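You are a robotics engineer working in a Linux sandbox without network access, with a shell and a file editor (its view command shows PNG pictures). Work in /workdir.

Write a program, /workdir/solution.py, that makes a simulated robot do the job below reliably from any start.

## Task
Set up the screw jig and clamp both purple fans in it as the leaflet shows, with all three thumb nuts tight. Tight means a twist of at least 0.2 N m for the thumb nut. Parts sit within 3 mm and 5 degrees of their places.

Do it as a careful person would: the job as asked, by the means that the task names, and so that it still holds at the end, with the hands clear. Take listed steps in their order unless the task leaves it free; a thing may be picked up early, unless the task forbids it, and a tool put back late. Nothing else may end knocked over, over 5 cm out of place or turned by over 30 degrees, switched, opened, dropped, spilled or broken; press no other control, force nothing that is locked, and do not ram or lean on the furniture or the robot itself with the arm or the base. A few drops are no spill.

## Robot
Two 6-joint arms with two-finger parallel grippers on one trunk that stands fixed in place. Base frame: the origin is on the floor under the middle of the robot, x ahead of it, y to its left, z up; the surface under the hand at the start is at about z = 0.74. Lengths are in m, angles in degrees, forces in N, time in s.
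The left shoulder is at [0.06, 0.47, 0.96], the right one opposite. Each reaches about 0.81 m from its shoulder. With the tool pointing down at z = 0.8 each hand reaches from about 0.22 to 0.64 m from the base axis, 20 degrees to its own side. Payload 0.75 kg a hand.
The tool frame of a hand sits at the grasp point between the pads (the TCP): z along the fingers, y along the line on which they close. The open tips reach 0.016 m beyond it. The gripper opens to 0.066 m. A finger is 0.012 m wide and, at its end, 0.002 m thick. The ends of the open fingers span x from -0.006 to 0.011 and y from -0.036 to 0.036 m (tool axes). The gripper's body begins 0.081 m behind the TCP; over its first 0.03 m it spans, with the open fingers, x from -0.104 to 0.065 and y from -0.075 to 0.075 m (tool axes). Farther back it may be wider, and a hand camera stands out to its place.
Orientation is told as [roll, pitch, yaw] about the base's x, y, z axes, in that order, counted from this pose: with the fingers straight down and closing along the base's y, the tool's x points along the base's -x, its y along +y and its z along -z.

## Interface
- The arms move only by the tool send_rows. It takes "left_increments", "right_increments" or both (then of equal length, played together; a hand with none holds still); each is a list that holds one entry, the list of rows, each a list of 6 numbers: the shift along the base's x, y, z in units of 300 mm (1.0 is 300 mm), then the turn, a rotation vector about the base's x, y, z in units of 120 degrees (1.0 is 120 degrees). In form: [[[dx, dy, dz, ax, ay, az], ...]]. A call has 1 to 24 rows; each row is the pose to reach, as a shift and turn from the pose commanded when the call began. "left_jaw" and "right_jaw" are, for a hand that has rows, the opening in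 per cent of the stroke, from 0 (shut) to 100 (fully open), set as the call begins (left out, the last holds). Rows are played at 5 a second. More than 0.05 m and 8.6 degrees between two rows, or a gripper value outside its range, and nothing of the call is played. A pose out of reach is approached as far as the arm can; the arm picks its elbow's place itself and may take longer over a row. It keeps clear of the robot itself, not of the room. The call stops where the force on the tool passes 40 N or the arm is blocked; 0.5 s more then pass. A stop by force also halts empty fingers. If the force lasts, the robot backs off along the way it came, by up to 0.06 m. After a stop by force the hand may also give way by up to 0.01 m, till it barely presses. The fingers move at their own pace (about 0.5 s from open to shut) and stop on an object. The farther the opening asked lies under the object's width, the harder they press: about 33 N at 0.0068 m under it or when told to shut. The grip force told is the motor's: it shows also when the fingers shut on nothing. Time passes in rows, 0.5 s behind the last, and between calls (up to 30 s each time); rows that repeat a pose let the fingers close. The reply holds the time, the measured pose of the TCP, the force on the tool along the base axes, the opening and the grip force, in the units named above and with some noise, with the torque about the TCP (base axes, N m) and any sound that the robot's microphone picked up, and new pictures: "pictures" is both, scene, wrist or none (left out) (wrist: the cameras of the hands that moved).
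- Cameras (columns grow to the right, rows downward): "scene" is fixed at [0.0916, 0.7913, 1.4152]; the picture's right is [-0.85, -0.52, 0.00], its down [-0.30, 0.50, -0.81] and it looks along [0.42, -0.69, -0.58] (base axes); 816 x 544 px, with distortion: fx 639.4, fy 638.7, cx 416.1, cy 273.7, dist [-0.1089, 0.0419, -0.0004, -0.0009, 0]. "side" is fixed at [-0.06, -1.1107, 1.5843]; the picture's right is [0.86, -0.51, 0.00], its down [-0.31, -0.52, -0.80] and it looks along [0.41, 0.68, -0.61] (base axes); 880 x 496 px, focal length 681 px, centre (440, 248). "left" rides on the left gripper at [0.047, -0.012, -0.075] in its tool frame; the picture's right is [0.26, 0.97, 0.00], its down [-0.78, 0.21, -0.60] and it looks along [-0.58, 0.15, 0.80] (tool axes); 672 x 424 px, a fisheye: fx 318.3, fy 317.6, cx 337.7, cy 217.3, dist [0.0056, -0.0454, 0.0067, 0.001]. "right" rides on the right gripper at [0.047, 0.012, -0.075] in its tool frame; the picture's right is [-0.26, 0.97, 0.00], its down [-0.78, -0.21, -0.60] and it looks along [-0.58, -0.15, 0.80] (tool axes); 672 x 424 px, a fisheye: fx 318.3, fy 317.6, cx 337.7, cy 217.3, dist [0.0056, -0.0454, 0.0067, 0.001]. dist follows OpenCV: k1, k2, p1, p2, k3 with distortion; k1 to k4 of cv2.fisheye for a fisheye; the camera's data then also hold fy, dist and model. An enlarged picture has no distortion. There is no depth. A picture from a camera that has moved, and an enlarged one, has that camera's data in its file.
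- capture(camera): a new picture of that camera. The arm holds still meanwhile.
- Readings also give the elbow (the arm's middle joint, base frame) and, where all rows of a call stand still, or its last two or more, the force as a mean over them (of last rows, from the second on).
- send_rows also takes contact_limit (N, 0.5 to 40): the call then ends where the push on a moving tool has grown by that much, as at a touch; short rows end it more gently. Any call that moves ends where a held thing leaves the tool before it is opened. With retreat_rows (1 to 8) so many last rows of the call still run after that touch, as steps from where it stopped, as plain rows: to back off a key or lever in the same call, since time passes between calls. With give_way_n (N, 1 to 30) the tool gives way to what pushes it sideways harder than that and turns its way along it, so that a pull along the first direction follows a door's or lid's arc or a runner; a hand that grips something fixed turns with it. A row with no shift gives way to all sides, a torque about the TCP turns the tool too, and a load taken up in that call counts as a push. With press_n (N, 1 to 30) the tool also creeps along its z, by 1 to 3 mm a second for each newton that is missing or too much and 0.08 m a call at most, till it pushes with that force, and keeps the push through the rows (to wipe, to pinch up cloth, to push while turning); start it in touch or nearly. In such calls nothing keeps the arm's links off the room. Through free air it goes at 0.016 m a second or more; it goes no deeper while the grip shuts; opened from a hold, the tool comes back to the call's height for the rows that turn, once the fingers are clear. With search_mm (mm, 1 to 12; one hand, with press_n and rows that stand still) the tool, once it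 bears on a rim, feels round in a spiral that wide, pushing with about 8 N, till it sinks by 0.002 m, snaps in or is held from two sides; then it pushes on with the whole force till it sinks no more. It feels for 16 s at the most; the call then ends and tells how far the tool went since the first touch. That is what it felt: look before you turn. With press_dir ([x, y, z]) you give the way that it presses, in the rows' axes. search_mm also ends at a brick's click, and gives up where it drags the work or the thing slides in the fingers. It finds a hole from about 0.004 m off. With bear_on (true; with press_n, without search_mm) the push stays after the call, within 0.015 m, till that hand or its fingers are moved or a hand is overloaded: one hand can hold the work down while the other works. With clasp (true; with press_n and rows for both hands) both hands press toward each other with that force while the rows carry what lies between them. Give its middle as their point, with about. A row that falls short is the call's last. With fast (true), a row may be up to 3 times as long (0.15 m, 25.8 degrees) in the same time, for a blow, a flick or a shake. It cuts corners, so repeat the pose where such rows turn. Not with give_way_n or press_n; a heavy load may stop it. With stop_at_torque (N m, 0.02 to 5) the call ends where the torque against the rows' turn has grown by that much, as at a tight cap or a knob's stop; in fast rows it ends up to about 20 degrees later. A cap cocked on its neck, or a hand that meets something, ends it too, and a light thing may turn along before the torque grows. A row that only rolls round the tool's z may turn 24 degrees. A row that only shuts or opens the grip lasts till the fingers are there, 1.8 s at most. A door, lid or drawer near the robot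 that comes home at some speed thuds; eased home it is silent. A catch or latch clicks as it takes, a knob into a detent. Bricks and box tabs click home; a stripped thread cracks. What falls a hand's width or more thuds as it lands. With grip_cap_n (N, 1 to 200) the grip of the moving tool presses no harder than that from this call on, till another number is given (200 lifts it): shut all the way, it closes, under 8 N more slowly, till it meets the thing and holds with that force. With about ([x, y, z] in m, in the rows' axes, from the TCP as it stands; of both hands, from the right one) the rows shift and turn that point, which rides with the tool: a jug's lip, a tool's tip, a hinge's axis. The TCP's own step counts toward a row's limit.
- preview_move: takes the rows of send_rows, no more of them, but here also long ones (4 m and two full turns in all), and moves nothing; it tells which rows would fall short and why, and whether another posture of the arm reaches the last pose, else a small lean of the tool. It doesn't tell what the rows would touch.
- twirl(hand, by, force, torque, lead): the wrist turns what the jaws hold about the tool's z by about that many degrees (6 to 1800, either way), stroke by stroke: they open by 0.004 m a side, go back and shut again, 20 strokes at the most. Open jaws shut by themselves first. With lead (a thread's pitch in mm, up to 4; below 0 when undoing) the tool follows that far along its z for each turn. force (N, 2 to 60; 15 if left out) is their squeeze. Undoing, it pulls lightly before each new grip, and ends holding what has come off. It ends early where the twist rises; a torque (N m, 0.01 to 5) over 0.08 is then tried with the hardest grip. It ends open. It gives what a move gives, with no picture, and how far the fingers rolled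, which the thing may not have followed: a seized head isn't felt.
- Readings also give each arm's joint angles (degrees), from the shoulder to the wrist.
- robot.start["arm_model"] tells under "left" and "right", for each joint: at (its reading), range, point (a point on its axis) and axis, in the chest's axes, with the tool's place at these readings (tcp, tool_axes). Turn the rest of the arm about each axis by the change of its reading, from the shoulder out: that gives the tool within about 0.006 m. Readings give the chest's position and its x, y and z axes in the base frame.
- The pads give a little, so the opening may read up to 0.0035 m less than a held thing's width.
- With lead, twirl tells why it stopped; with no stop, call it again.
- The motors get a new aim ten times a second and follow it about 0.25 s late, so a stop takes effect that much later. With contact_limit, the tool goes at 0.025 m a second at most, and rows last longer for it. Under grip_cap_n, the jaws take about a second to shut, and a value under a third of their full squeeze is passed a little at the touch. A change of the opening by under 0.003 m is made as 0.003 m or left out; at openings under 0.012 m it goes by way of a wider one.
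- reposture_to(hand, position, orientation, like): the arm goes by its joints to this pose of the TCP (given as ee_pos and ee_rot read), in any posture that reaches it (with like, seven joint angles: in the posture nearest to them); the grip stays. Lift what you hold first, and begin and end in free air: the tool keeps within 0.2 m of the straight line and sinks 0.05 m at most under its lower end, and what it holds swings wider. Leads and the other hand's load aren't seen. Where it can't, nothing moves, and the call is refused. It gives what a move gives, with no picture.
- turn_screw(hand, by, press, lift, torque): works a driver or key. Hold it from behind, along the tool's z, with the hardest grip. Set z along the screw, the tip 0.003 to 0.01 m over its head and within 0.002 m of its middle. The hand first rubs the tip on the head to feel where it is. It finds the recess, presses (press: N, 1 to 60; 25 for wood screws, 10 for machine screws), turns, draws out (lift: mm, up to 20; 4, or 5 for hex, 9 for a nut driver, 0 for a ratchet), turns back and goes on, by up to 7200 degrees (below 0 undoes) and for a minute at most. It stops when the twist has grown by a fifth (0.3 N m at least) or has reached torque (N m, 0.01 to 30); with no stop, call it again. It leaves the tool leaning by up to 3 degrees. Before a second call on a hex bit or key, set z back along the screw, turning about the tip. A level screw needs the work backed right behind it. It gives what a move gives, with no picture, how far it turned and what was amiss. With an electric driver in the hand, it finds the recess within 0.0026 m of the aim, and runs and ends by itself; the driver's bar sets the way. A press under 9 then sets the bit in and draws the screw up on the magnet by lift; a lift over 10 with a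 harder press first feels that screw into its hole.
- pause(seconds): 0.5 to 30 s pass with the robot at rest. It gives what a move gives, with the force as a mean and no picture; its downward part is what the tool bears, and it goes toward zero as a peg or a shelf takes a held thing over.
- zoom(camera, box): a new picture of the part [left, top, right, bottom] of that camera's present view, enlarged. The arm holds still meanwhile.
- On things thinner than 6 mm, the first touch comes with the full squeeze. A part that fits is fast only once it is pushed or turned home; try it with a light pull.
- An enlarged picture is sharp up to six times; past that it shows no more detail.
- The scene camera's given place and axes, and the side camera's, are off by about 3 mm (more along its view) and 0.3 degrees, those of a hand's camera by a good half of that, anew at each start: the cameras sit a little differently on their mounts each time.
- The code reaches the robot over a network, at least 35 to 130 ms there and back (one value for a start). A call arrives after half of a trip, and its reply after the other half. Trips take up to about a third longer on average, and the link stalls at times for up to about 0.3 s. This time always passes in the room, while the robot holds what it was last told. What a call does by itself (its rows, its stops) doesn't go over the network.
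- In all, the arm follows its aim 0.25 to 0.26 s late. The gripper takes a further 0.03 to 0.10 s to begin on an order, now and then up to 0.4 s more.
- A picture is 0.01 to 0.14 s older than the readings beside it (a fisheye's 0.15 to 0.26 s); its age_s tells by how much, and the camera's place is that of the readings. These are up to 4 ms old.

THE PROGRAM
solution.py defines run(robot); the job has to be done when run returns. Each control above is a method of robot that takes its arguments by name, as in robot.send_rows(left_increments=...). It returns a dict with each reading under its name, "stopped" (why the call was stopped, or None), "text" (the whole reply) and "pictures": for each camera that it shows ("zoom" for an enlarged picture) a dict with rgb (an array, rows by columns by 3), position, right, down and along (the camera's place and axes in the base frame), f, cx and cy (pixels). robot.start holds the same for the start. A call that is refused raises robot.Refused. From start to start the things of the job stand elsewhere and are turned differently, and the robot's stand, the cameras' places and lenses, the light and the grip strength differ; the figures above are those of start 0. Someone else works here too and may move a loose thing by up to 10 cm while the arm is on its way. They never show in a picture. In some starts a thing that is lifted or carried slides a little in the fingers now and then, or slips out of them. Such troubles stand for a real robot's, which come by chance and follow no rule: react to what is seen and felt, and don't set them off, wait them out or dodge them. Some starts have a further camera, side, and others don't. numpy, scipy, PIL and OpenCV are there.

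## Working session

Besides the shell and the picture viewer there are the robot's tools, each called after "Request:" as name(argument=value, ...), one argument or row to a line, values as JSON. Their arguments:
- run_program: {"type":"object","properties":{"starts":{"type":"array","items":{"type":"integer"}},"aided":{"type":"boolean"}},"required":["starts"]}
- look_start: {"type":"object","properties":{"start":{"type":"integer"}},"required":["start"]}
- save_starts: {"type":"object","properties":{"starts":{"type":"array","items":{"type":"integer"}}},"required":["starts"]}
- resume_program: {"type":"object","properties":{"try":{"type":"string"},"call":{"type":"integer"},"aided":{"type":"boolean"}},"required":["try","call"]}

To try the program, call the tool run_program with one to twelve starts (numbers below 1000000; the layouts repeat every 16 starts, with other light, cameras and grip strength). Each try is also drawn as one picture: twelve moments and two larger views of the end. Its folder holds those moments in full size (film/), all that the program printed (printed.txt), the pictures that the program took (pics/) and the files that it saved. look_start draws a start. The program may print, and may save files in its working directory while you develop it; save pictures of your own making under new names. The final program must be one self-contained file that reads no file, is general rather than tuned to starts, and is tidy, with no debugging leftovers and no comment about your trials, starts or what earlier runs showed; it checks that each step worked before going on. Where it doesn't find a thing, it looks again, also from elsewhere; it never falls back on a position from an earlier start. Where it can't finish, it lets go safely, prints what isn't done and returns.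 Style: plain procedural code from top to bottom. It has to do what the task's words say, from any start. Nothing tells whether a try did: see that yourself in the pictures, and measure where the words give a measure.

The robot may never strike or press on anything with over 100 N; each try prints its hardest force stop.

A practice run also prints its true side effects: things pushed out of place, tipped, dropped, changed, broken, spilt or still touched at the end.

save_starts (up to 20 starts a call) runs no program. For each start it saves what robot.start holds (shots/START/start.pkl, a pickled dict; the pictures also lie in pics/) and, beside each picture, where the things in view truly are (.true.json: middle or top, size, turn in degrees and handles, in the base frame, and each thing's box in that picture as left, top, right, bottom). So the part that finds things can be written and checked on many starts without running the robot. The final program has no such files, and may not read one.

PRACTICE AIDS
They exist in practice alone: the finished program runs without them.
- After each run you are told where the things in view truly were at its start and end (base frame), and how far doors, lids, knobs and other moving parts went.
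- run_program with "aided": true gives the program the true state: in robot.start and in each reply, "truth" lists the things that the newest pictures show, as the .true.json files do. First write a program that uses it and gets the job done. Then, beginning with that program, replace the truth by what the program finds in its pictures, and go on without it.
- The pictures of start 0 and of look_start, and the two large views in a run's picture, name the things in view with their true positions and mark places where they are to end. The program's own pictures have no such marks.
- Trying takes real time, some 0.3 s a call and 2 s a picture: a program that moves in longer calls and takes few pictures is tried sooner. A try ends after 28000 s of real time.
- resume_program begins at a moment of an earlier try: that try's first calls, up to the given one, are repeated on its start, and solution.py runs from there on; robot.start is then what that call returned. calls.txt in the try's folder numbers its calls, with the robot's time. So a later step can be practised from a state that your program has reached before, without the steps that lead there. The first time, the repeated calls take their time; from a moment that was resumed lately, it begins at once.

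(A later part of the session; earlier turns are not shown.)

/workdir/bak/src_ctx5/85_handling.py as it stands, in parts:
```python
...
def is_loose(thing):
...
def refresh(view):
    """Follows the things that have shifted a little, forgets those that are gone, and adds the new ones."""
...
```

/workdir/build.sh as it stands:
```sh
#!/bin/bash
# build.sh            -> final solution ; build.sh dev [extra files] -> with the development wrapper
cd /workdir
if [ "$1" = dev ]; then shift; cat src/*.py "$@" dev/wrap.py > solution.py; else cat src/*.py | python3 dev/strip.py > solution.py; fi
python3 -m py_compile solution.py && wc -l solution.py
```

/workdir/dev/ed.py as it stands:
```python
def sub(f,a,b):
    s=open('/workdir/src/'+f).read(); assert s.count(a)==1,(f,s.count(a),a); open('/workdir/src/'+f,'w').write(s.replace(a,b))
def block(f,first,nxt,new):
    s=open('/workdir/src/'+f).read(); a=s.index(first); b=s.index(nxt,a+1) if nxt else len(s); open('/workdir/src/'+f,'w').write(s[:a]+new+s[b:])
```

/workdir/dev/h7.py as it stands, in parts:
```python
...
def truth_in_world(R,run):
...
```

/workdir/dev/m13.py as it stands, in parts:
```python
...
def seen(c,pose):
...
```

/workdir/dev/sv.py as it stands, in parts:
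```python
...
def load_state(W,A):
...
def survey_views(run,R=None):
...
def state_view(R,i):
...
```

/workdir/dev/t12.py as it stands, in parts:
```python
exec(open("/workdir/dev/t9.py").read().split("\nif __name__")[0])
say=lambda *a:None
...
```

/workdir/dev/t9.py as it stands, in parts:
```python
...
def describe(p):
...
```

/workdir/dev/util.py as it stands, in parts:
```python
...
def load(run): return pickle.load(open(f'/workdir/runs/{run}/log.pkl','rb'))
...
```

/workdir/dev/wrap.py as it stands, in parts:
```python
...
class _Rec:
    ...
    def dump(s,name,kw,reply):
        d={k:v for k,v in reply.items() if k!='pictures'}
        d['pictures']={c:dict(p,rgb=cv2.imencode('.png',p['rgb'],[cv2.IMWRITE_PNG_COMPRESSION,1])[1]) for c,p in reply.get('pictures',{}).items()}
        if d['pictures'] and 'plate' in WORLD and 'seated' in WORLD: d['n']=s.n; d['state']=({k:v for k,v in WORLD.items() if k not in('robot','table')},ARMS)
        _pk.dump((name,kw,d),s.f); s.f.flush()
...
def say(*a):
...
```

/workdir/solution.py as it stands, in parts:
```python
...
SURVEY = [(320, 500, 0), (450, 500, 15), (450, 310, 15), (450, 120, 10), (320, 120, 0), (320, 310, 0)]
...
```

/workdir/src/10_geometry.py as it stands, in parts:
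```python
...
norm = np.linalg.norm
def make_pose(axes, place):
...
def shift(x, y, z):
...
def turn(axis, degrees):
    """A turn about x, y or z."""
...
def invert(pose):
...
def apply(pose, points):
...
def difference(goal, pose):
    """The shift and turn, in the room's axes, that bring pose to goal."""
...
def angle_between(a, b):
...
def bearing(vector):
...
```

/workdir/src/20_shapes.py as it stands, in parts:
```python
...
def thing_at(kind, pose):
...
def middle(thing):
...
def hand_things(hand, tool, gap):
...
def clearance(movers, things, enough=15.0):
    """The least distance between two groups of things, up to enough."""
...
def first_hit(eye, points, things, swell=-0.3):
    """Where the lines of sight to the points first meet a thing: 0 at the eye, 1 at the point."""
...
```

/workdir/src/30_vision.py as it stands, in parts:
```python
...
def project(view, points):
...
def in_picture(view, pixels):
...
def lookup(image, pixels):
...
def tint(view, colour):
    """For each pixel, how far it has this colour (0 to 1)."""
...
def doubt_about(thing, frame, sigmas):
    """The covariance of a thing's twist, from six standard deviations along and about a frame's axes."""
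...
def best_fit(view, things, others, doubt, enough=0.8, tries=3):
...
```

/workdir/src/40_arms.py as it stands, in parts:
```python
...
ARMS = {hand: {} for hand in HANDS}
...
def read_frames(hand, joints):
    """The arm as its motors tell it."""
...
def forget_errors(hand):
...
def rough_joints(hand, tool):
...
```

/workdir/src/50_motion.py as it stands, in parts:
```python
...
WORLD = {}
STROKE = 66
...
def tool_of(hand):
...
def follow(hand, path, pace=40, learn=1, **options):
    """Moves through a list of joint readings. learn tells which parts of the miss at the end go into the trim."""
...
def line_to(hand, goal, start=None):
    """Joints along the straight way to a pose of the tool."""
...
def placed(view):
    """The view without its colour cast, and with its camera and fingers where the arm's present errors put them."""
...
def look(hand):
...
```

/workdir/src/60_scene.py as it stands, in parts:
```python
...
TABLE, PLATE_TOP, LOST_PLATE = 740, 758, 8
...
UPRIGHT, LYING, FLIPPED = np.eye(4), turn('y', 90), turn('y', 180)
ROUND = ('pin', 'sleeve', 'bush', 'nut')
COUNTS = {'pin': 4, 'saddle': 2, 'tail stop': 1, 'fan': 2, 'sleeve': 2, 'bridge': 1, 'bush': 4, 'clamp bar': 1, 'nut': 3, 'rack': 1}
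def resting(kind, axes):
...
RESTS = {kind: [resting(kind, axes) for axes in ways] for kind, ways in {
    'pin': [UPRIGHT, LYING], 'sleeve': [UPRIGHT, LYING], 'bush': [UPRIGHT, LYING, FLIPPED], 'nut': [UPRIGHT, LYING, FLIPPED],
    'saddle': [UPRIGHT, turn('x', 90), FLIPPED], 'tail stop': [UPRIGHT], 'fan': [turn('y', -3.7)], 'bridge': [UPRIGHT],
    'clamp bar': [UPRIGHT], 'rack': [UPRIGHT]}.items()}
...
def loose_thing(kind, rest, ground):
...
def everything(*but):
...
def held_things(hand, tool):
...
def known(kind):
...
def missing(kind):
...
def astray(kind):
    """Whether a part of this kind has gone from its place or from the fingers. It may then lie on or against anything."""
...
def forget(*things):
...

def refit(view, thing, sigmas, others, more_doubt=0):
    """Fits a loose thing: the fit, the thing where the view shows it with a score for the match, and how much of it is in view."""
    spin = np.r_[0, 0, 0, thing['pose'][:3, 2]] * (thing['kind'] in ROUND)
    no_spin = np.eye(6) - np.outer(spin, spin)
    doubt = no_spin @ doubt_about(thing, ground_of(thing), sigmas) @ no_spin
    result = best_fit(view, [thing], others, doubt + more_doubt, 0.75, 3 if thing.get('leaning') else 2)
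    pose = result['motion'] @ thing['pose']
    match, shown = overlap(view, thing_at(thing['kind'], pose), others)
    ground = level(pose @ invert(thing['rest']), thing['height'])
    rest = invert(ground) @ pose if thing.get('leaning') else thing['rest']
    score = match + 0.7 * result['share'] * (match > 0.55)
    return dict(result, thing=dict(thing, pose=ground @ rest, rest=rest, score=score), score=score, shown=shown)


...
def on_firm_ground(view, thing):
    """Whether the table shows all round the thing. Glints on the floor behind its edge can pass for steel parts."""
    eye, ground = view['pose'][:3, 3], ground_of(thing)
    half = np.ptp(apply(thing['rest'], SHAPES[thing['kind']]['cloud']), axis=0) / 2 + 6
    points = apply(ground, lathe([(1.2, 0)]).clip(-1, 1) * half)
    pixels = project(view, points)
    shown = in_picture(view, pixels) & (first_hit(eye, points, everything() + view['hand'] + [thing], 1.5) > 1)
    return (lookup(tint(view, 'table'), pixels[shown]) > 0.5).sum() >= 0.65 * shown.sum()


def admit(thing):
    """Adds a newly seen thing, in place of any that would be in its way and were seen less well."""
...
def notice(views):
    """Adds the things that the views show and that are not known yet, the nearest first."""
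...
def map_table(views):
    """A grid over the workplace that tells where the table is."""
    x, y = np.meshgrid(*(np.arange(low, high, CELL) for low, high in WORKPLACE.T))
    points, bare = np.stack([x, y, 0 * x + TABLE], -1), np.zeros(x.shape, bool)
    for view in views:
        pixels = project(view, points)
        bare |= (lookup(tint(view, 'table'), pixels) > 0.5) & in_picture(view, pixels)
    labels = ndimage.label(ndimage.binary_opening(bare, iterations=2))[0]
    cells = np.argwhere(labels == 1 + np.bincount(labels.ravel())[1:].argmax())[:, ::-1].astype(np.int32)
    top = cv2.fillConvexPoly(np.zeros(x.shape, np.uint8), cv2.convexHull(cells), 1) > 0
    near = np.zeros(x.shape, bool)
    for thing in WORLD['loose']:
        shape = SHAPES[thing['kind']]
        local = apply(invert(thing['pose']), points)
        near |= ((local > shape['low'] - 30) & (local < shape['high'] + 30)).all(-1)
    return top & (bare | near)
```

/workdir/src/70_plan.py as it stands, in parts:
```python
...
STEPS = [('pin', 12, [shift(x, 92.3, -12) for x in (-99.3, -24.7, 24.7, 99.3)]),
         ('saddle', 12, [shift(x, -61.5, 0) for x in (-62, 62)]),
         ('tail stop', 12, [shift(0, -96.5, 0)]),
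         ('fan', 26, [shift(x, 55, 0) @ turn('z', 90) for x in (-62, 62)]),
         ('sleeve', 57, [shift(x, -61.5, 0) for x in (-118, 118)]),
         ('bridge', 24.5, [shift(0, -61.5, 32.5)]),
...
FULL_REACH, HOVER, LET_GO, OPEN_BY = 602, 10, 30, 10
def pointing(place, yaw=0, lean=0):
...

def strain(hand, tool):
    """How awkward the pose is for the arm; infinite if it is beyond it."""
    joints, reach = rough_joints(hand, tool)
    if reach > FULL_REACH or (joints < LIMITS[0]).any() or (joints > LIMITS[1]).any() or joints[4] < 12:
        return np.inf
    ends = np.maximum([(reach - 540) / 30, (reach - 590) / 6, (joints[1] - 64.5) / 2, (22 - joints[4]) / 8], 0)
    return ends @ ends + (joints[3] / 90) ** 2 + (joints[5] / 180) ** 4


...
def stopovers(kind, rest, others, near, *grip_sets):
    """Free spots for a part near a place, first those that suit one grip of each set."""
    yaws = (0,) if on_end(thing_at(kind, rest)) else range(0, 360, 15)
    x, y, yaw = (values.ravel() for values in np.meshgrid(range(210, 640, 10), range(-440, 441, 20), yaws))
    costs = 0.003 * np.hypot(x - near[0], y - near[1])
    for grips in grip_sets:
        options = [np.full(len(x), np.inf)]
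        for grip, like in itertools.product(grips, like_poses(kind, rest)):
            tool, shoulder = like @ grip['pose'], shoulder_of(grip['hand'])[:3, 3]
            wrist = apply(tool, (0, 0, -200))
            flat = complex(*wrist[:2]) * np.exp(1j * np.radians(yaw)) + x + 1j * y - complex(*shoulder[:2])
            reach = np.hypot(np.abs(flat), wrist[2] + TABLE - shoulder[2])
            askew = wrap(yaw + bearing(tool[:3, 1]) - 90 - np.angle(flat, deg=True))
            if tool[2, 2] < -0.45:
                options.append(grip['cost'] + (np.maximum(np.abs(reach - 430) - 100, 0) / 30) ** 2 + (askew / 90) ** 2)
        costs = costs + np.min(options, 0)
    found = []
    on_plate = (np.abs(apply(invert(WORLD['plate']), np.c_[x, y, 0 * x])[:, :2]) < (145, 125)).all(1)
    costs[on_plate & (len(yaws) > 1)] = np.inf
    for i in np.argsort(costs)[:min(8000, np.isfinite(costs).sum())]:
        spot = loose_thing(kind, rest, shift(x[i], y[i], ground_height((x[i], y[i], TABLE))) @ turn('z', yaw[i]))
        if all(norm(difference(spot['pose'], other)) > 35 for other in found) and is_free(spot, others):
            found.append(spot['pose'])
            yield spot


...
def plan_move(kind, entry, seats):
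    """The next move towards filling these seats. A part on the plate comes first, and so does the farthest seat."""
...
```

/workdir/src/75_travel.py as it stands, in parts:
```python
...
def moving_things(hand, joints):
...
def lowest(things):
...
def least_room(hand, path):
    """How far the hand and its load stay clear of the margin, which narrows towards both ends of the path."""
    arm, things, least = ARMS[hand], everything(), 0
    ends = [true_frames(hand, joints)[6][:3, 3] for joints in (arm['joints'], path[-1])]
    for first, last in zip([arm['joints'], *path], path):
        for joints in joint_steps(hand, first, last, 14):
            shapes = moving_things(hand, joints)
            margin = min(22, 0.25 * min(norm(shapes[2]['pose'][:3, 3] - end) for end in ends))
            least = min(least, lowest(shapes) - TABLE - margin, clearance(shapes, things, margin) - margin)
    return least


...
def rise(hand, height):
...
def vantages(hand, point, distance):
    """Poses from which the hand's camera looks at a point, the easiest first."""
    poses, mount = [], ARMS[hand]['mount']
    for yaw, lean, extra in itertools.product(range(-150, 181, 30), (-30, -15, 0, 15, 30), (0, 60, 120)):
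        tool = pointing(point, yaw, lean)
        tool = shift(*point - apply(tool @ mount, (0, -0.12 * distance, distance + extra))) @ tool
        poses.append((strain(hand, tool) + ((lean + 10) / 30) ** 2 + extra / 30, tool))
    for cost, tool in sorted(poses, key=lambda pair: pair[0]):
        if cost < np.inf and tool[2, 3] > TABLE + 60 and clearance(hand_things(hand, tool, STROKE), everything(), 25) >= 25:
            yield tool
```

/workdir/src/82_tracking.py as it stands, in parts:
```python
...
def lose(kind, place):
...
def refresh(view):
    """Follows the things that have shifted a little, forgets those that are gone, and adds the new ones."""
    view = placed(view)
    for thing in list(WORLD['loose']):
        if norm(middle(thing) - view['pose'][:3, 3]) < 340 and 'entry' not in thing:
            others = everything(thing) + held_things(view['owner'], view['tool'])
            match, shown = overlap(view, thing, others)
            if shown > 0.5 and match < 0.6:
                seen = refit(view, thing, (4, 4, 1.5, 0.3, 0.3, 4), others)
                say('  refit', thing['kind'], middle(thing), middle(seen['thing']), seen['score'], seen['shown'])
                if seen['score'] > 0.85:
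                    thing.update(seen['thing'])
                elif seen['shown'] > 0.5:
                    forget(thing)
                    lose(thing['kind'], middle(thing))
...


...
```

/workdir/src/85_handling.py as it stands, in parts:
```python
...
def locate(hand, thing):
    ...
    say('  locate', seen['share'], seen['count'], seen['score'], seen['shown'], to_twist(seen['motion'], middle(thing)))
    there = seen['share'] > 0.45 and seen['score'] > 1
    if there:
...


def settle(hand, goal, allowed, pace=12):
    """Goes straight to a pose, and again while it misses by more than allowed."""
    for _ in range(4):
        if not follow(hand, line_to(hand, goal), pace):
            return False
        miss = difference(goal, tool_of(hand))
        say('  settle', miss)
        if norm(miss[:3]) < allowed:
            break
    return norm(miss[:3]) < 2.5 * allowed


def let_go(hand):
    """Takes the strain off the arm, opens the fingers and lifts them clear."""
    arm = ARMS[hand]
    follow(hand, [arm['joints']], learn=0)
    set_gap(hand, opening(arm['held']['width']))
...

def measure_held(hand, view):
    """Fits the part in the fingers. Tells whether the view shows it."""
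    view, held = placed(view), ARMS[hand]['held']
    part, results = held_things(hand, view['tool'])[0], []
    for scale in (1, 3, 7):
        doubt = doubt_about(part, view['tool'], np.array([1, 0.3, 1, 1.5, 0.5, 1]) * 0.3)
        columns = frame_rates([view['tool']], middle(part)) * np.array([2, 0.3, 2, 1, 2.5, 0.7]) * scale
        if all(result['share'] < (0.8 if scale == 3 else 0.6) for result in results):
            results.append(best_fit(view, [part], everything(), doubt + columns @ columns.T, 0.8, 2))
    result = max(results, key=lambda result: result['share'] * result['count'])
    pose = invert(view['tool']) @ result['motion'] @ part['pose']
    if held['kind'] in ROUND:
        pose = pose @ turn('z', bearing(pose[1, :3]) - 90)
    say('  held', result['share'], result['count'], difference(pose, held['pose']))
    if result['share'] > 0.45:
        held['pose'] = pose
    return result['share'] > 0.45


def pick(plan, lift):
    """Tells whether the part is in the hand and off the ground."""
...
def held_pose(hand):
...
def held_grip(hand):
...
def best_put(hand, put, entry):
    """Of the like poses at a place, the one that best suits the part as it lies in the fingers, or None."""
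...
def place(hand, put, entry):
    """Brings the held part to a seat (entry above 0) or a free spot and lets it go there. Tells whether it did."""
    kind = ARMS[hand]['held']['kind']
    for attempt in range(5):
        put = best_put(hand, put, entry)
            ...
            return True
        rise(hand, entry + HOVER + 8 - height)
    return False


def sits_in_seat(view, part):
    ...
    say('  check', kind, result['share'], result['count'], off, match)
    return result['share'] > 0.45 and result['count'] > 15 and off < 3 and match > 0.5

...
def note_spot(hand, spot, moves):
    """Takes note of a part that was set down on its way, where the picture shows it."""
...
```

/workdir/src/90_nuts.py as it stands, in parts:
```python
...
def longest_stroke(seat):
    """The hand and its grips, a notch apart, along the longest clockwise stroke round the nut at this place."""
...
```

View /workdir/v/a.png

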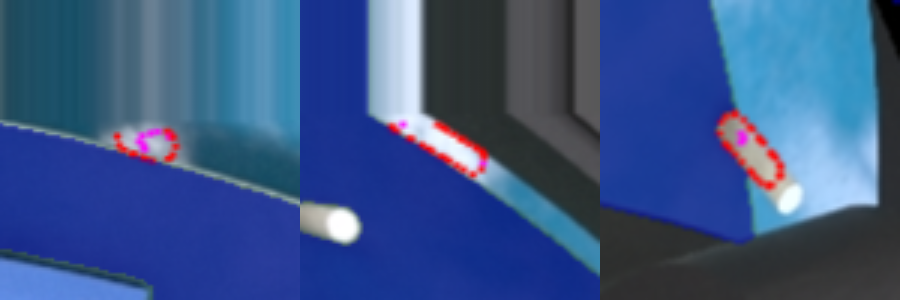

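```bash
cd /workdir && python3 - <<'E'
exec(open('dev/ed.py').read())
sub('60_scene.py',"""    pixels = project(view, points)
    shown = in_picture(view, pixels) & (first_hit(eye, points, everything() + view['hand'] + [thing], 1.5) > 1)
    return (lookup(tint(view, 'table'), pixels[shown]) > 0.5).sum() >= 0.65 * shown.sum()
""","""    pixels = project(view, points[first_hit(eye, points, everything() + view['hand'] + [thing], 1.5) > 1])
    return ((lookup(tint(view, 'table'), pixels) > 0.5) & in_picture(view, pixels)).sum() >= 0.6 * len(pixels)
""")
sub('60_scene.py',"ROUND = ('pin', 'sleeve', 'bush', 'nut')","ROUND, BARS = ('pin', 'sleeve', 'bush', 'nut'), ('tail stop', 'bridge', 'clamp bar')")
sub('60_scene.py','''def refit(view''','''def convincing(kind, result):
    """A bar's long edges fit anywhere along it, so its ends and holes have to fit as well."""
    return result['share'] > 0.65 and result['ends'] > 0.45 if kind in BARS else result['share'] > 0.45


def refit(view''')
sub('60_scene.py',"    return top & (bare | near)","    return ndimage.binary_erosion(top, iterations=3) & (bare | near)")
# --- stand
sub('70_plan.py','''def strain(hand, tool):''','''def stand_room(tool):
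    """How much nearer the hand may come to the robot's stand and the feet of the arms."""
    points = apply(tool, [(0, 0, -5), (0, 33, -40), (0, -33, -40), (0, 50, -90), (0, -50, -90), (35, 0, -88), (-65, 0, -120)])
    top = np.where(np.abs(np.abs(points[:, 1]) - 470) < 130, 877, 825)
    return np.hypot(np.maximum(points[:, 0] - 150, 0), np.maximum(points[:, 2] - top, 0)).min() - 42


def strain(hand, tool):''')
sub('70_plan.py',"""    ends = np.maximum([(reach - 540) / 30, (reach - 590) / 6, (joints[1] - 64.5) / 2, (22 - joints[4]) / 8], 0)
    return ends @ ends + (joints[3] / 90) ** 2 + (joints[5] / 180) ** 4
""","""    room = min(stand_room(tool), stand_room(read_frames(hand, joints)[6])) if tool[0, 3] < 350 else np.inf
    ends = np.maximum([(reach - 540) / 30, (reach - 590) / 6, (joints[1] - 64.5) / 2, (22 - joints[4]) / 8, (25 - room) / 7], 0)
    return ends @ ends + (joints[3] / 90) ** 2 + (joints[5] / 180) ** 4 if room > -5 else np.inf
""")
sub('75_travel.py',"least = min(least, lowest(shapes) - TABLE - margin, clearance(shapes, things, margin) - margin)",
"""rooms = lowest(shapes) - TABLE, clearance(shapes, things, margin), stand_room(shapes[2]['pose']) + 5
            least = min(least, min(rooms) - margin)""")
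sub('75_travel.py',"""ends = [true""","""ends = [true""")
sub('75_travel.py',"""clearance(hand_things(hand, tool, STROKE), everything(), 25) >= 25:""","""clearance(hand_things(hand, tool, STROKE), everything(), 25) >= 25:""")
# --- handling
sub('85_handling.py',"there = seen['share'] > 0.45 and seen['score'] > 1","there = convincing(thing['kind'], seen) and seen['score'] > 1")
block('85_handling.py','def settle','def let_go','''def settle(hand, goal, allowed, pace=12):
    """Goes straight to a pose, and again while it misses by more than allowed."""
    trim = ARMS[hand]['trim']
    for _ in range(4):
        if not follow(hand, line_to(hand, goal), pace):
            return False
        miss = norm(difference(goal, tool_of(hand))[:3])
        say('  settle', difference(goal, tool_of(hand)))
        if miss < allowed:
            break
    if miss > 2.5 * allowed:
        ARMS[hand]['trim'] = trim
    return miss <= 2.5 * allowed


''')
block('85_handling.py','def measure_held','def pick','''def measure_held(hand, view):
    """Fits the part in the fingers, within wider and wider doubts. Tells whether the view shows it."""
    view, held = placed(view), ARMS[hand]['held']
    kind, part, results = held['kind'], held_things(hand, view['tool'])[0], []
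    for slip, pivot, enough in ((2, 2.5, 0.8), (6, 7, 0.6), (14, 17, 0.6), (40 if kind in BARS else 8, 17, 0)):
        doubt = doubt_about(part, view['tool'], (slip, 0.15 * slip, min(slip, 14), 0.4 * pivot, pivot, 0.3 * pivot))
        results.append(best_fit(view, [part], everything(), doubt, 0.8, 2))
        if any(convincing(kind, result) and result['share'] > enough for result in results):
            break
    result = max(results, key=lambda result: (convincing(kind, result), result['share'] * result['count']))
    pose = invert(view['tool']) @ result['motion'] @ part['pose']
    if kind in ROUND:
        pose = pose @ turn('z', bearing(pose[1, :3]) - 90)
    say('  held', result['share'], result['count'], difference(pose, held['pose']), result['ends'])
    if convincing(kind, result):
        held['pose'] = pose
    return convincing(kind, result)


''')
sub('85_handling.py',"""        let_go(hand)
        refresh(look(hand))
        return False
""","""        empty = ARMS[hand]['gap'] < 3
        let_go(hand)
        refresh(look(hand))
        if empty and is_loose(thing) and len(thing['failed']) > 1:
            forget(thing)
            WORLD['false'].append(thing_at(thing['kind'], thing['pose']))
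        return False
""")
sub('85_handling.py',"""    kind = ARMS[hand]['held']['kind']
    for attempt in range(5):""","""    kind, at_first = ARMS[hand]['held']['kind'], ARMS[hand]['held']['pose']
    for attempt in range(5):""")
sub('85_handling.py',"""        rise(hand, entry + HOVER + 8 - height)
""","""        rise(hand, entry + HOVER + 8 - height)
        if angle_between(ARMS[hand]['held']['pose'][:3, 2], at_first[:3, 2]) > 15:
            break
""")
sub('85_handling.py',"""    return result['share'] > 0.45 and result['count'] > 15 and off < 3 and match > 0.5""",
"""    return off < 3 and (result['share'] > 0.45 and result['count'] > 15 and match > 0.5 or result['share'] > 0.8 and result['count'] > 50)""")
E
grep -n "def set_down" -A16 src/85_handling.py
```

```text
259:def set_down(hand):
260-    """Frees the hand of a part that cannot go on: it is put on the table, as level as the grip allows."""
261-    held, grip = ARMS[hand]['held'], held_grip(hand)
262-    kind = held['kind']
263-    hanging = resting(kind, make_pose((DOWN @ held['pose'])[:3, :3], np.zeros(3)))
264-    spots = (spot for rest in RESTS[kind] + [hanging]
265-             for spot in itertools.islice(stopovers(kind, rest, everything(), tool_of(hand)[:3, 3], [grip]), 12)
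266-             if best_put(hand, spot['pose'], 0) is not None)
267-    for spot in itertools.islice(spots, 4):
268-        if ARMS[hand]['gap'] > 5 and place(hand, spot['pose'], 0):
269-            note_spot(hand, spot, held['moves'] + 1)
270-            return
271-    lose(kind, held_pose(hand)[:3, 3])
272-    let_go(hand)
273-
274-
275-def recover(hand):
```

```bash
cd /workdir && python3 - <<'E'
exec(open('dev/ed.py').read())
sub('85_handling.py',"((2, 2.5, 0.8), (6, 7, 0.6), (14, 17, 0.6), (40 if kind in BARS else 8, 17, 0))","((2, 2.5, 0.8), (6, 7, 0.6), (14, 17, 0), (40, 17, 0))")
block('85_handling.py','def set_down','def recover','''def tilted_rests(kind, grip):
    """From a part's nearest rest, further and further towards the way it hangs under an upright hand."""
    hanging = -grip['pose'][:3, 2]
    upward = max((rest[2, :3] for rest in RESTS[kind]), key=lambda upward: upward @ hanging)
    for share in (0.25, 0.5, 1):
        axes = Rotation.align_vectors([(0, 0, 1)], [upward + share * (hanging - upward)])[0].as_matrix()
        yield resting(kind, make_pose(axes, np.zeros(3)))


def set_down(hand):
    """Frees the hand of a part that cannot go on: it is put on the table, as level as the grip allows, or else on what lies below."""
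    held, grip = ARMS[hand]['held'], held_grip(hand)
    kind = held['kind']
    spots = (spot for rest in RESTS[kind] + list(tilted_rests(kind, grip))
             for spot in itertools.islice(stopovers(kind, rest, everything(), tool_of(hand)[:3, 3], [grip]), 12)
             if best_put(hand, spot['pose'], 0) is not None)
    for spot in itertools.islice(spots, 4):
        if ARMS[hand]['gap'] > 5 and place(hand, spot['pose'], 0):
            note_spot(hand, spot, held['moves'] + 1)
            return
    depth = lowest(moving_things(hand, ARMS[hand]['joints'])) - TABLE
    follow(hand, line_to(hand, shift(0, 0, -depth) @ tool_of(hand)), 5, 0, contact_limit=10)
    lose(kind, held_pose(hand)[:3, 3])
    let_go(hand)


''')
sub('70_plan.py',"""    costs[on_plate & (len(yaws) > 1)] = np.inf
""","""    costs[on_plate & (len(yaws) > 1)] = np.inf
    for other, place in WORLD['lost']:
        costs[missing(other) & (np.hypot(x - place[0], y - place[1]) < 40)] = np.inf
""")
sub('82_tracking.py',"""            if shown > 0.5 and match < 0.6:""","""            if shown > 0.5 and match < 0.6:""")
sub('82_tracking.py',"""                elif seen['shown'] > 0.5:""","""                elif seen['shown'] > 0.5 and seen['share'] < 0.8:""")
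E
cat dev/t9.py; python3 dev/lint.py
```

```text
exec(open('/workdir/dev/t8.py').read().split("if __name__")[0])
def world_of(run):
    fn=(sorted(glob.glob(f'/workdir/runs/{run}/snap_*.pkl'))+[f'/workdir/dev/cache_{run}.pkl'])[0]
    if os.path.exists(fn):
        W,A=pickle.load(open(fn,'rb'))[:2]; WORLD.clear(); WORLD.update(W); [ARMS[h].update(A[h],held=None) for h in HANDS]; WORLD.update(lost=[],drift=0); [t.update(rest=RESTS['nut'][0]) for t in WORLD['loose'] if t['kind']=='nut']; return
    V=views_of(run); st=WORLD['robot'].start; take_readings(st); V+=[view_of(h,st['pictures'][h]) for h in HANDS]
    V=calibrate(V); WORLD['fixed']=[spot_leaflet(V)]; notice(V)
    WORLD['table']=map_table(V)
    pickle.dump(({k:v for k,v in WORLD.items() if k!='robot'},ARMS),open(fn,'wb'))
def describe(p):
    h=p['grip']['hand']; tl=('T' if p['grip']['width']==39.4 else '')+('A' if p['take']['askew'] else ''); p=dict(p,grip=p['grip']['pose']); ta,pu=p['take']['pose']@p['grip'],p['put']@p['grip']
    return '%s%s %.1f lean%d x%d r%d/%d'%(h[0].upper()+tl,'' if 'seat' in p else '>seat' if 'entry' in p['spot'] else '>(%d,%d,%d)'%tuple(p['put'][:3,3]),p['cost'],round(np.degrees(np.arctan2(p['grip'][2,0]*-1,-p['grip'][2,2]))),apply(p['grip'],(3.4,0,8))[0],rough_joints(h,ta)[1],rough_joints(h,pu)[1])
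if __name__=='__main__':
  say=lambda *a:None
  for run in sys.argv[1:]:
    world_of(run); t=time.time(); print('=====',run)
    for kind,entry,seats in STEPS:
        out=[]; seats=list(seats); t1=time.time()
        for _ in range(10):
            if not seats: break
            p=plan_move(kind,entry,seats)
            if not p: out.append('NONE' if any(t['kind']==kind for t in WORLD['loose']) else 'none'); WORLD['seated'].append(thing_at(kind,seats.pop(0))); continue
            out.append(describe(p)); WORLD['loose']=[t for t in WORLD['loose'] if t is not p['thing']]
            if 'seat' in p: WORLD['seated'].append(thing_at(kind,p['seat'])); seats=[q for q in seats if q is not p['seat']]
            else: WORLD['loose'].append(dict(p['spot'],moves=p['thing'].get('moves',0)+1))
        print(kind,' | '.join(out),'(%.0f s)'%(time.time()-t1))
    print('%.0f s'%(time.time()-t))
unused ['re', 'txt', '__getattr__', 'dump', '__init__']
```

```bash
cd /workdir && cat > dev/t10.py <<'E'
exec(open('/workdir/dev/h7.py').read().split("if __name__")[0])
src=open('/workdir/dev/t9.py').read(); exec(src[src.index('def describe'):src.index('if __name__')])
def world_of(run):
    fn=f'/workdir/dev/cache2_{run}.pkl'
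    if os.path.exists(fn): load_state(*pickle.load(open(fn,'rb')))
    else:
        R,views=survey_views(run); WORLD.update(loose=[],lost=[]); notice(views)
        for k,p in truth_in_world(R,run):
            if k in('pin','bush') and not any(norm(middle(t)-p)<12 for t in known(k)) and missing(k): WORLD['loose'].append(loose_thing(k,RESTS[k][0],shift(*p[:2],TABLE)))
        WORLD['table']=map_table(views); pickle.dump((WORLD,ARMS),open(fn,'wb'))
if __name__=='__main__':
  for run in sys.argv[1:]:
    world_of(run); t=time.time(); print('=====',run,{k:len(known(k))-COUNTS[k] for k in COUNTS if len(known(k))!=COUNTS[k]})
    for kind,entry,seats in STEPS:
        out=[]; seats=list(seats); t1=time.time()
        for _ in range(10):
            if not seats: break
            p=plan_move(kind,entry,seats)
            if not p: out.append('NONE' if any(t['kind']==kind for t in WORLD['loose']) else 'none'); WORLD['seated'].append(thing_at(kind,seats.pop(0))); continue
            out.append(describe(p)+(' stand%.0f'%stand_room(p['take']['pose']@p['grip']['pose']) if stand_room(p['take']['pose']@p['grip']['pose'])<30 else '')); WORLD['loose']=[t for t in WORLD['loose'] if t is not p['thing']]
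            if 'seat' in p: WORLD['seated'].append(thing_at(kind,p['seat'])); seats=[q for q in seats if q is not p['seat']]
            else: WORLD['loose'].append(dict(p['spot'],moves=p['thing'].get('moves',0)+1))
        print(kind,' | '.join(out),'(%.0f s)'%(time.time()-t1))
    print('arcs',[(c[0],len(c[1])) if c else None for c in [longest_stroke(WORLD['plate']@n['pose']) for n in known('nut')]],'%.0f s'%(time.time()-t),flush=True)
E
(python3 dev/t10.py 023_start10 023_start2 > /tmp/a.txt 2>&1 & python3 dev/t10.py 023_start11 023_start6 > /tmp/b.txt 2>&1; wait; cat /tmp/a.txt /tmp/b.txt)
```

```text
===== 023_start10 {}
Traceback (most recent call last):
  File "/workdir/dev/t10.py", line 20, in <module>
    out.append(describe(p)+(' stand%.0f'%stand_room(p['take']['pose']@p['grip']['pose']) if stand_room(p['take']['pose']@p['grip']['pose'])<30 else '')); WORLD['loose']=[t for t in WORLD['loose'] if t is not p['thing']]
               ^^^^^^^^
NameError: name 'describe' is not defined
===== 023_start11 {}
Traceback (most recent call last):
  File "/workdir/dev/t10.py", line 20, in <module>
    out.append(describe(p)+(' stand%.0f'%stand_room(p['take']['pose']@p['grip']['pose']) if stand_room(p['take']['pose']@p['grip']['pose'])<30 else '')); WORLD['loose']=[t for t in WORLD['loose'] if t is not p['thing']]
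               ^^^^^^^^
NameError: name 'describe' is not defined
```

```bash
cd /workdir && sed -i "s/src.index('if __name__')\])/src.rindex('if __name__')])/" dev/t10.py && (python3 dev/t10.py 023_start10 023_start2 > /tmp/a.txt 2>&1 & python3 dev/t10.py 023_start11 023_start6 > /tmp/b.txt 2>&1; wait; cat /tmp/a.txt /tmp/b.txt)
```

```text
===== 023_start10 {}
pin L 3.6 lean45 x0 r426/568 | L 1.6 lean30 x0 r271/553 | L 1.4 lean20 x0 r221/560 | L 4.3 lean-20 x0 r320/534 stand23 (3 s)
saddle L 0.9 lean10 x-24 r539/445 | R 0.6 lean0 x24 r289/511 (0 s)
tail stop R 0.6 lean0 x0 r323/527 (0 s)
fan L 4.2 lean20 x-80 r363/584 | L 0.0 lean0 x-64 r380/524 (0 s)
sleeve L 0.4 lean10 x0 r561/413 stand29 | R 0.5 lean20 x0 r544/376 (1 s)
bridge R 0.1 lean10 x0 r460/515 (0 s)
bush R 2.1 lean0 x0 r543/486 stand23 | L 2.6 lean20 x0 r396/523 | L 2.0 lean0 x0 r225/506 | L 2.0 lean0 x0 r352/489 (6 s)
clamp bar R 1.4 lean20 x0 r321/559 (0 s)
nut R 1.3 lean30 x0 r476/546 | R 0.6 lean20 x0 r347/544 | R 0.0 lean0 x0 r227/451 (1 s)
arcs [('left', 41), ('right', 24), ('right', 41)] 14 s
===== 023_start2 {}
pin R 1.2 lean30 x0 r436/548 | L>(450,60,758) 5.9 lean10 x0 r372/528 | R 2.8 lean40 x0 r533/568 | L 2.8 lean40 x0 r507/563 | L 1.3 lean30 x0 r395/543 (6 s)
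saddle R 3.5 lean20 x-24 r371/580 | R 0.7 lean0 x-24 r428/541 (0 s)
tail stop R 1.2 lean10 x0 r545/556 (0 s)
fan LT 11.5 lean20 x-70 r433/576 | L 0.7 lean20 x-64 r406/542 (1 s)
sleeve R 3.4 lean40 x0 r513/570 | R 0.0 lean0 x0 r342/520 (0 s)
bridge R 0.9 lean20 x0 r439/553 (0 s)
bush R 3.0 lean30 x0 r550/449 | L 3.2 lean30 x0 r440/543 | L 2.1 lean10 x0 r343/530 | L 2.1 lean10 x0 r246/517 (4 s)
clamp bar R 6.1 lean45 x-20 r459/581 (0 s)
nut R 2.9 lean45 x0 r482/555 | R 2.3 lean40 x0 r457/552 | R 0.0 lean0 x0 r354/524 (1 s)
arcs [('left', 41), ('left', 15), ('right', 41)] 16 s
===== 023_start11 {}
pin L 3.2 lean40 x0 r537/571 | L 1.4 lean30 x0 r415/551 | L 1.4 lean30 x0 r335/536 | L 0.4 lean10 x0 r316/548 stand26 (2 s)
saddle L 0.9 lean10 x-24 r542/528 | R>(280,20,740) 3.7 lean0 x-24 r284/540 | L 0.7 lean0 x24 r495/499 (1 s)
tail stop R>(260,-20,740) 3.8 lean0 x0 r467/519 | L 0.7 lean0 x0 r510/504 stand23 (1 s)
fan L 1.8 lean20 x-64 r373/563 | L 0.0 lean0 x-64 r382/522 (0 s)
sleeve R>(290,-40,740) 3.8 lean0 x0 r299/514 | L 0.8 lean20 x0 r470/550 | R 2.1 lean40 x0 r455/534 (3 s)
bridge R>(280,40,740) 3.5 lean10 x0 r559/549 | L 0.0 lean0 x0 r465/529 (1 s)
bush L 2.3 lean10 x0 r519/551 | L 2.2 lean10 x0 r410/537 | L 2.0 lean0 x0 r351/494 | L 2.4 lean0 x0 r197/479 stand19 (5 s)
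clamp bar R 3.0 lean40 x0 r435/557 (0 s)
nut L 1.0 lean30 x0 r533/518 | R 1.8 lean40 x0 r538/535 | R 1.2 lean30 x0 r488/538 (1 s)
arcs [('left', 23), ('left', 41), ('left', 24)] 15 s
===== 023_start6 {}
pin R 1.5 lean30 x0 r488/560 | R 3.3 lean45 x0 r541/558 | R 8.0 lean50 x0 r519/575 | L 3.6 lean45 x0 r508/570 (4 s)
saddle R 2.2 lean30 x-24 r491/554 | R 0.7 lean0 x-24 r413/542 (0 s)
tail stop R 0.9 lean10 x0 r440/549 (0 s)
fan L>seat 15.3 lean40 x-80 r478/562 | R 6.1 lean45 x-80 r577/479 | L 4.9 lean30 x-80 r446/580 (3 s)
sleeve R 2.7 lean40 x0 r535/559 | R 0.0 lean0 x0 r434/524 (1 s)
bridge R 1.7 lean20 x0 r483/552 (0 s)
bush R 2.1 lean10 x0 r497/519 | R 5.4 lean45 x0 r572/507 | L 3.1 lean30 x0 r478/530 | L 2.8 lean20 x0 r333/549 (3 s)
clamp bar R 11.1 lean50 x-40 r361/584 (0 s)
nut R 2.3 lean40 x0 r528/555 | R 2.4 lean40 x0 r409/555 | R 3.2 lean45 x0 r565/541 (1 s)
arcs [('left', 29), ('right', 14), ('right', 41)] 13 s
```

```bash
cd /workdir && cat > dev/h10.py <<'E'
exec(open('/workdir/dev/sv.py').read())
run='023_start13'; R,_=survey_views(run); W=pickle.load(open(sorted(glob.glob(f'runs/{run}/snap_*'))[0],'rb'))[0]
for i in (179,186,189,195,209,221,246):
    v=state_view(R,i); h=v['owner']; WORLD['table']=W['table']
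    if ARMS[h]['held']: print(i,measure_held(h,v))
grip=held_grip(h); kind='tail stop'
for rest in RESTS[kind]+list(tilted_rests(kind,grip)):
    t=time.time(); print(angle_between(rest[2,:3],np.array([0,0,1.])),[(middle(s).round().tolist(),best_put(h,s['pose'],0) is not None) for s in itertools.islice(stopovers(kind,rest,everything(),tool_of(h)[:3,3],[grip]),3)],time.time()-t)
forget_errors('left'); print([(s,round(strain('left',pointing((s[0],s[1],1020),0,s[2])),1),rough_joints('left',pointing((s[0],s[1],1020),0,s[2]))[0].round()) for s in SURVEY])
E
python3 dev/h10.py
```

```text
  held 0.86 235 [ 2.2  -0.28 -2.53 -0.2   1.21  0.8 ] 0.93
186 True
  held 0.81 222 [ 2.82  0.07 -1.07 -0.53 -0.33 -0.02] 0.11
189 False
  held 0.85 235 [ 2.67 -0.06 -3.1   0.25  8.47 -0.29] 0.45
195 True
  held 0.84 242 [-1.23 -0.18  1.23  0.79  0.   -0.45] 0.35
209 False
  held 0.85 116 [ 0.07 -0.05  0.01 -2.2  -0.07 -0.7 ] 1.0
221 True
  held 0.73 226 [-3.38 -0.07  4.48  0.56  4.58 -1.15] 0.33
246 False
0.0 [] 0.010897397994995117
14.589840248217055 [([340.0, 120.0, 772.0], True), ([310.0, 140.0, 772.0], True), ([300.0, 100.0, 772.0], True)] 0.03780937194824219
31.83791197836037 [([300.0, 100.0, 796.0], True), ([320.0, 20.0, 796.0], True), ([320.0, -20.0, 796.0], True)] 0.05621194839477539
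63.675823956720755 [([320.0, -20.0, 825.0], True), ([320.0, -60.0, 825.0], True), ([350.0, -40.0, 825.0], True)] 0.048874616622924805
[((300, 120, -20), np.float64(0.0), array([-49.,  22., -20., -15., 101., -50.])), ((300, 310, -20), np.float64(0.0), array([-27.,  -1.,  12.,  -9.,  98., -27.])), ((300, 500, -20), np.float64(0.0), array([ 6., -8., 19.,  2., 99.,  6.])), ((360, 500, 0), np.float64(0.0), array([  6., -10.,  19.,   0.,  81.,   6.])), ((360, 310, 0), np.float64(0.0), array([-28.,  -3.,  11.,  -0.,  82., -28.])), ((350, 120, 0), np.float64(0.0), array([-50.,  19., -18.,  -0.,  89., -50.])), ((450, 120, 10), np.float64(0.5), array([-45.,  30., -34.,   7.,  88., -44.])), ((450, 310, 15), np.float64(0.0), array([-25.,   3.,   5.,   7.,  68., -27.])), ((450, 500, 15), np.float64(0.0), array([ 5., -3., 13., -1., 66.,  5.]))]
```

```bash
cd /workdir
sed -i "s/if d\['pictures'\] and 'plate' in WORLD and 'seated' in WORLD/if d['pictures'] and 'plate' in WORLD and WORLD['plate'][2,3]>0/" dev/wrap.py; ./build.sh dev
```

```text
2142 solution.py
```

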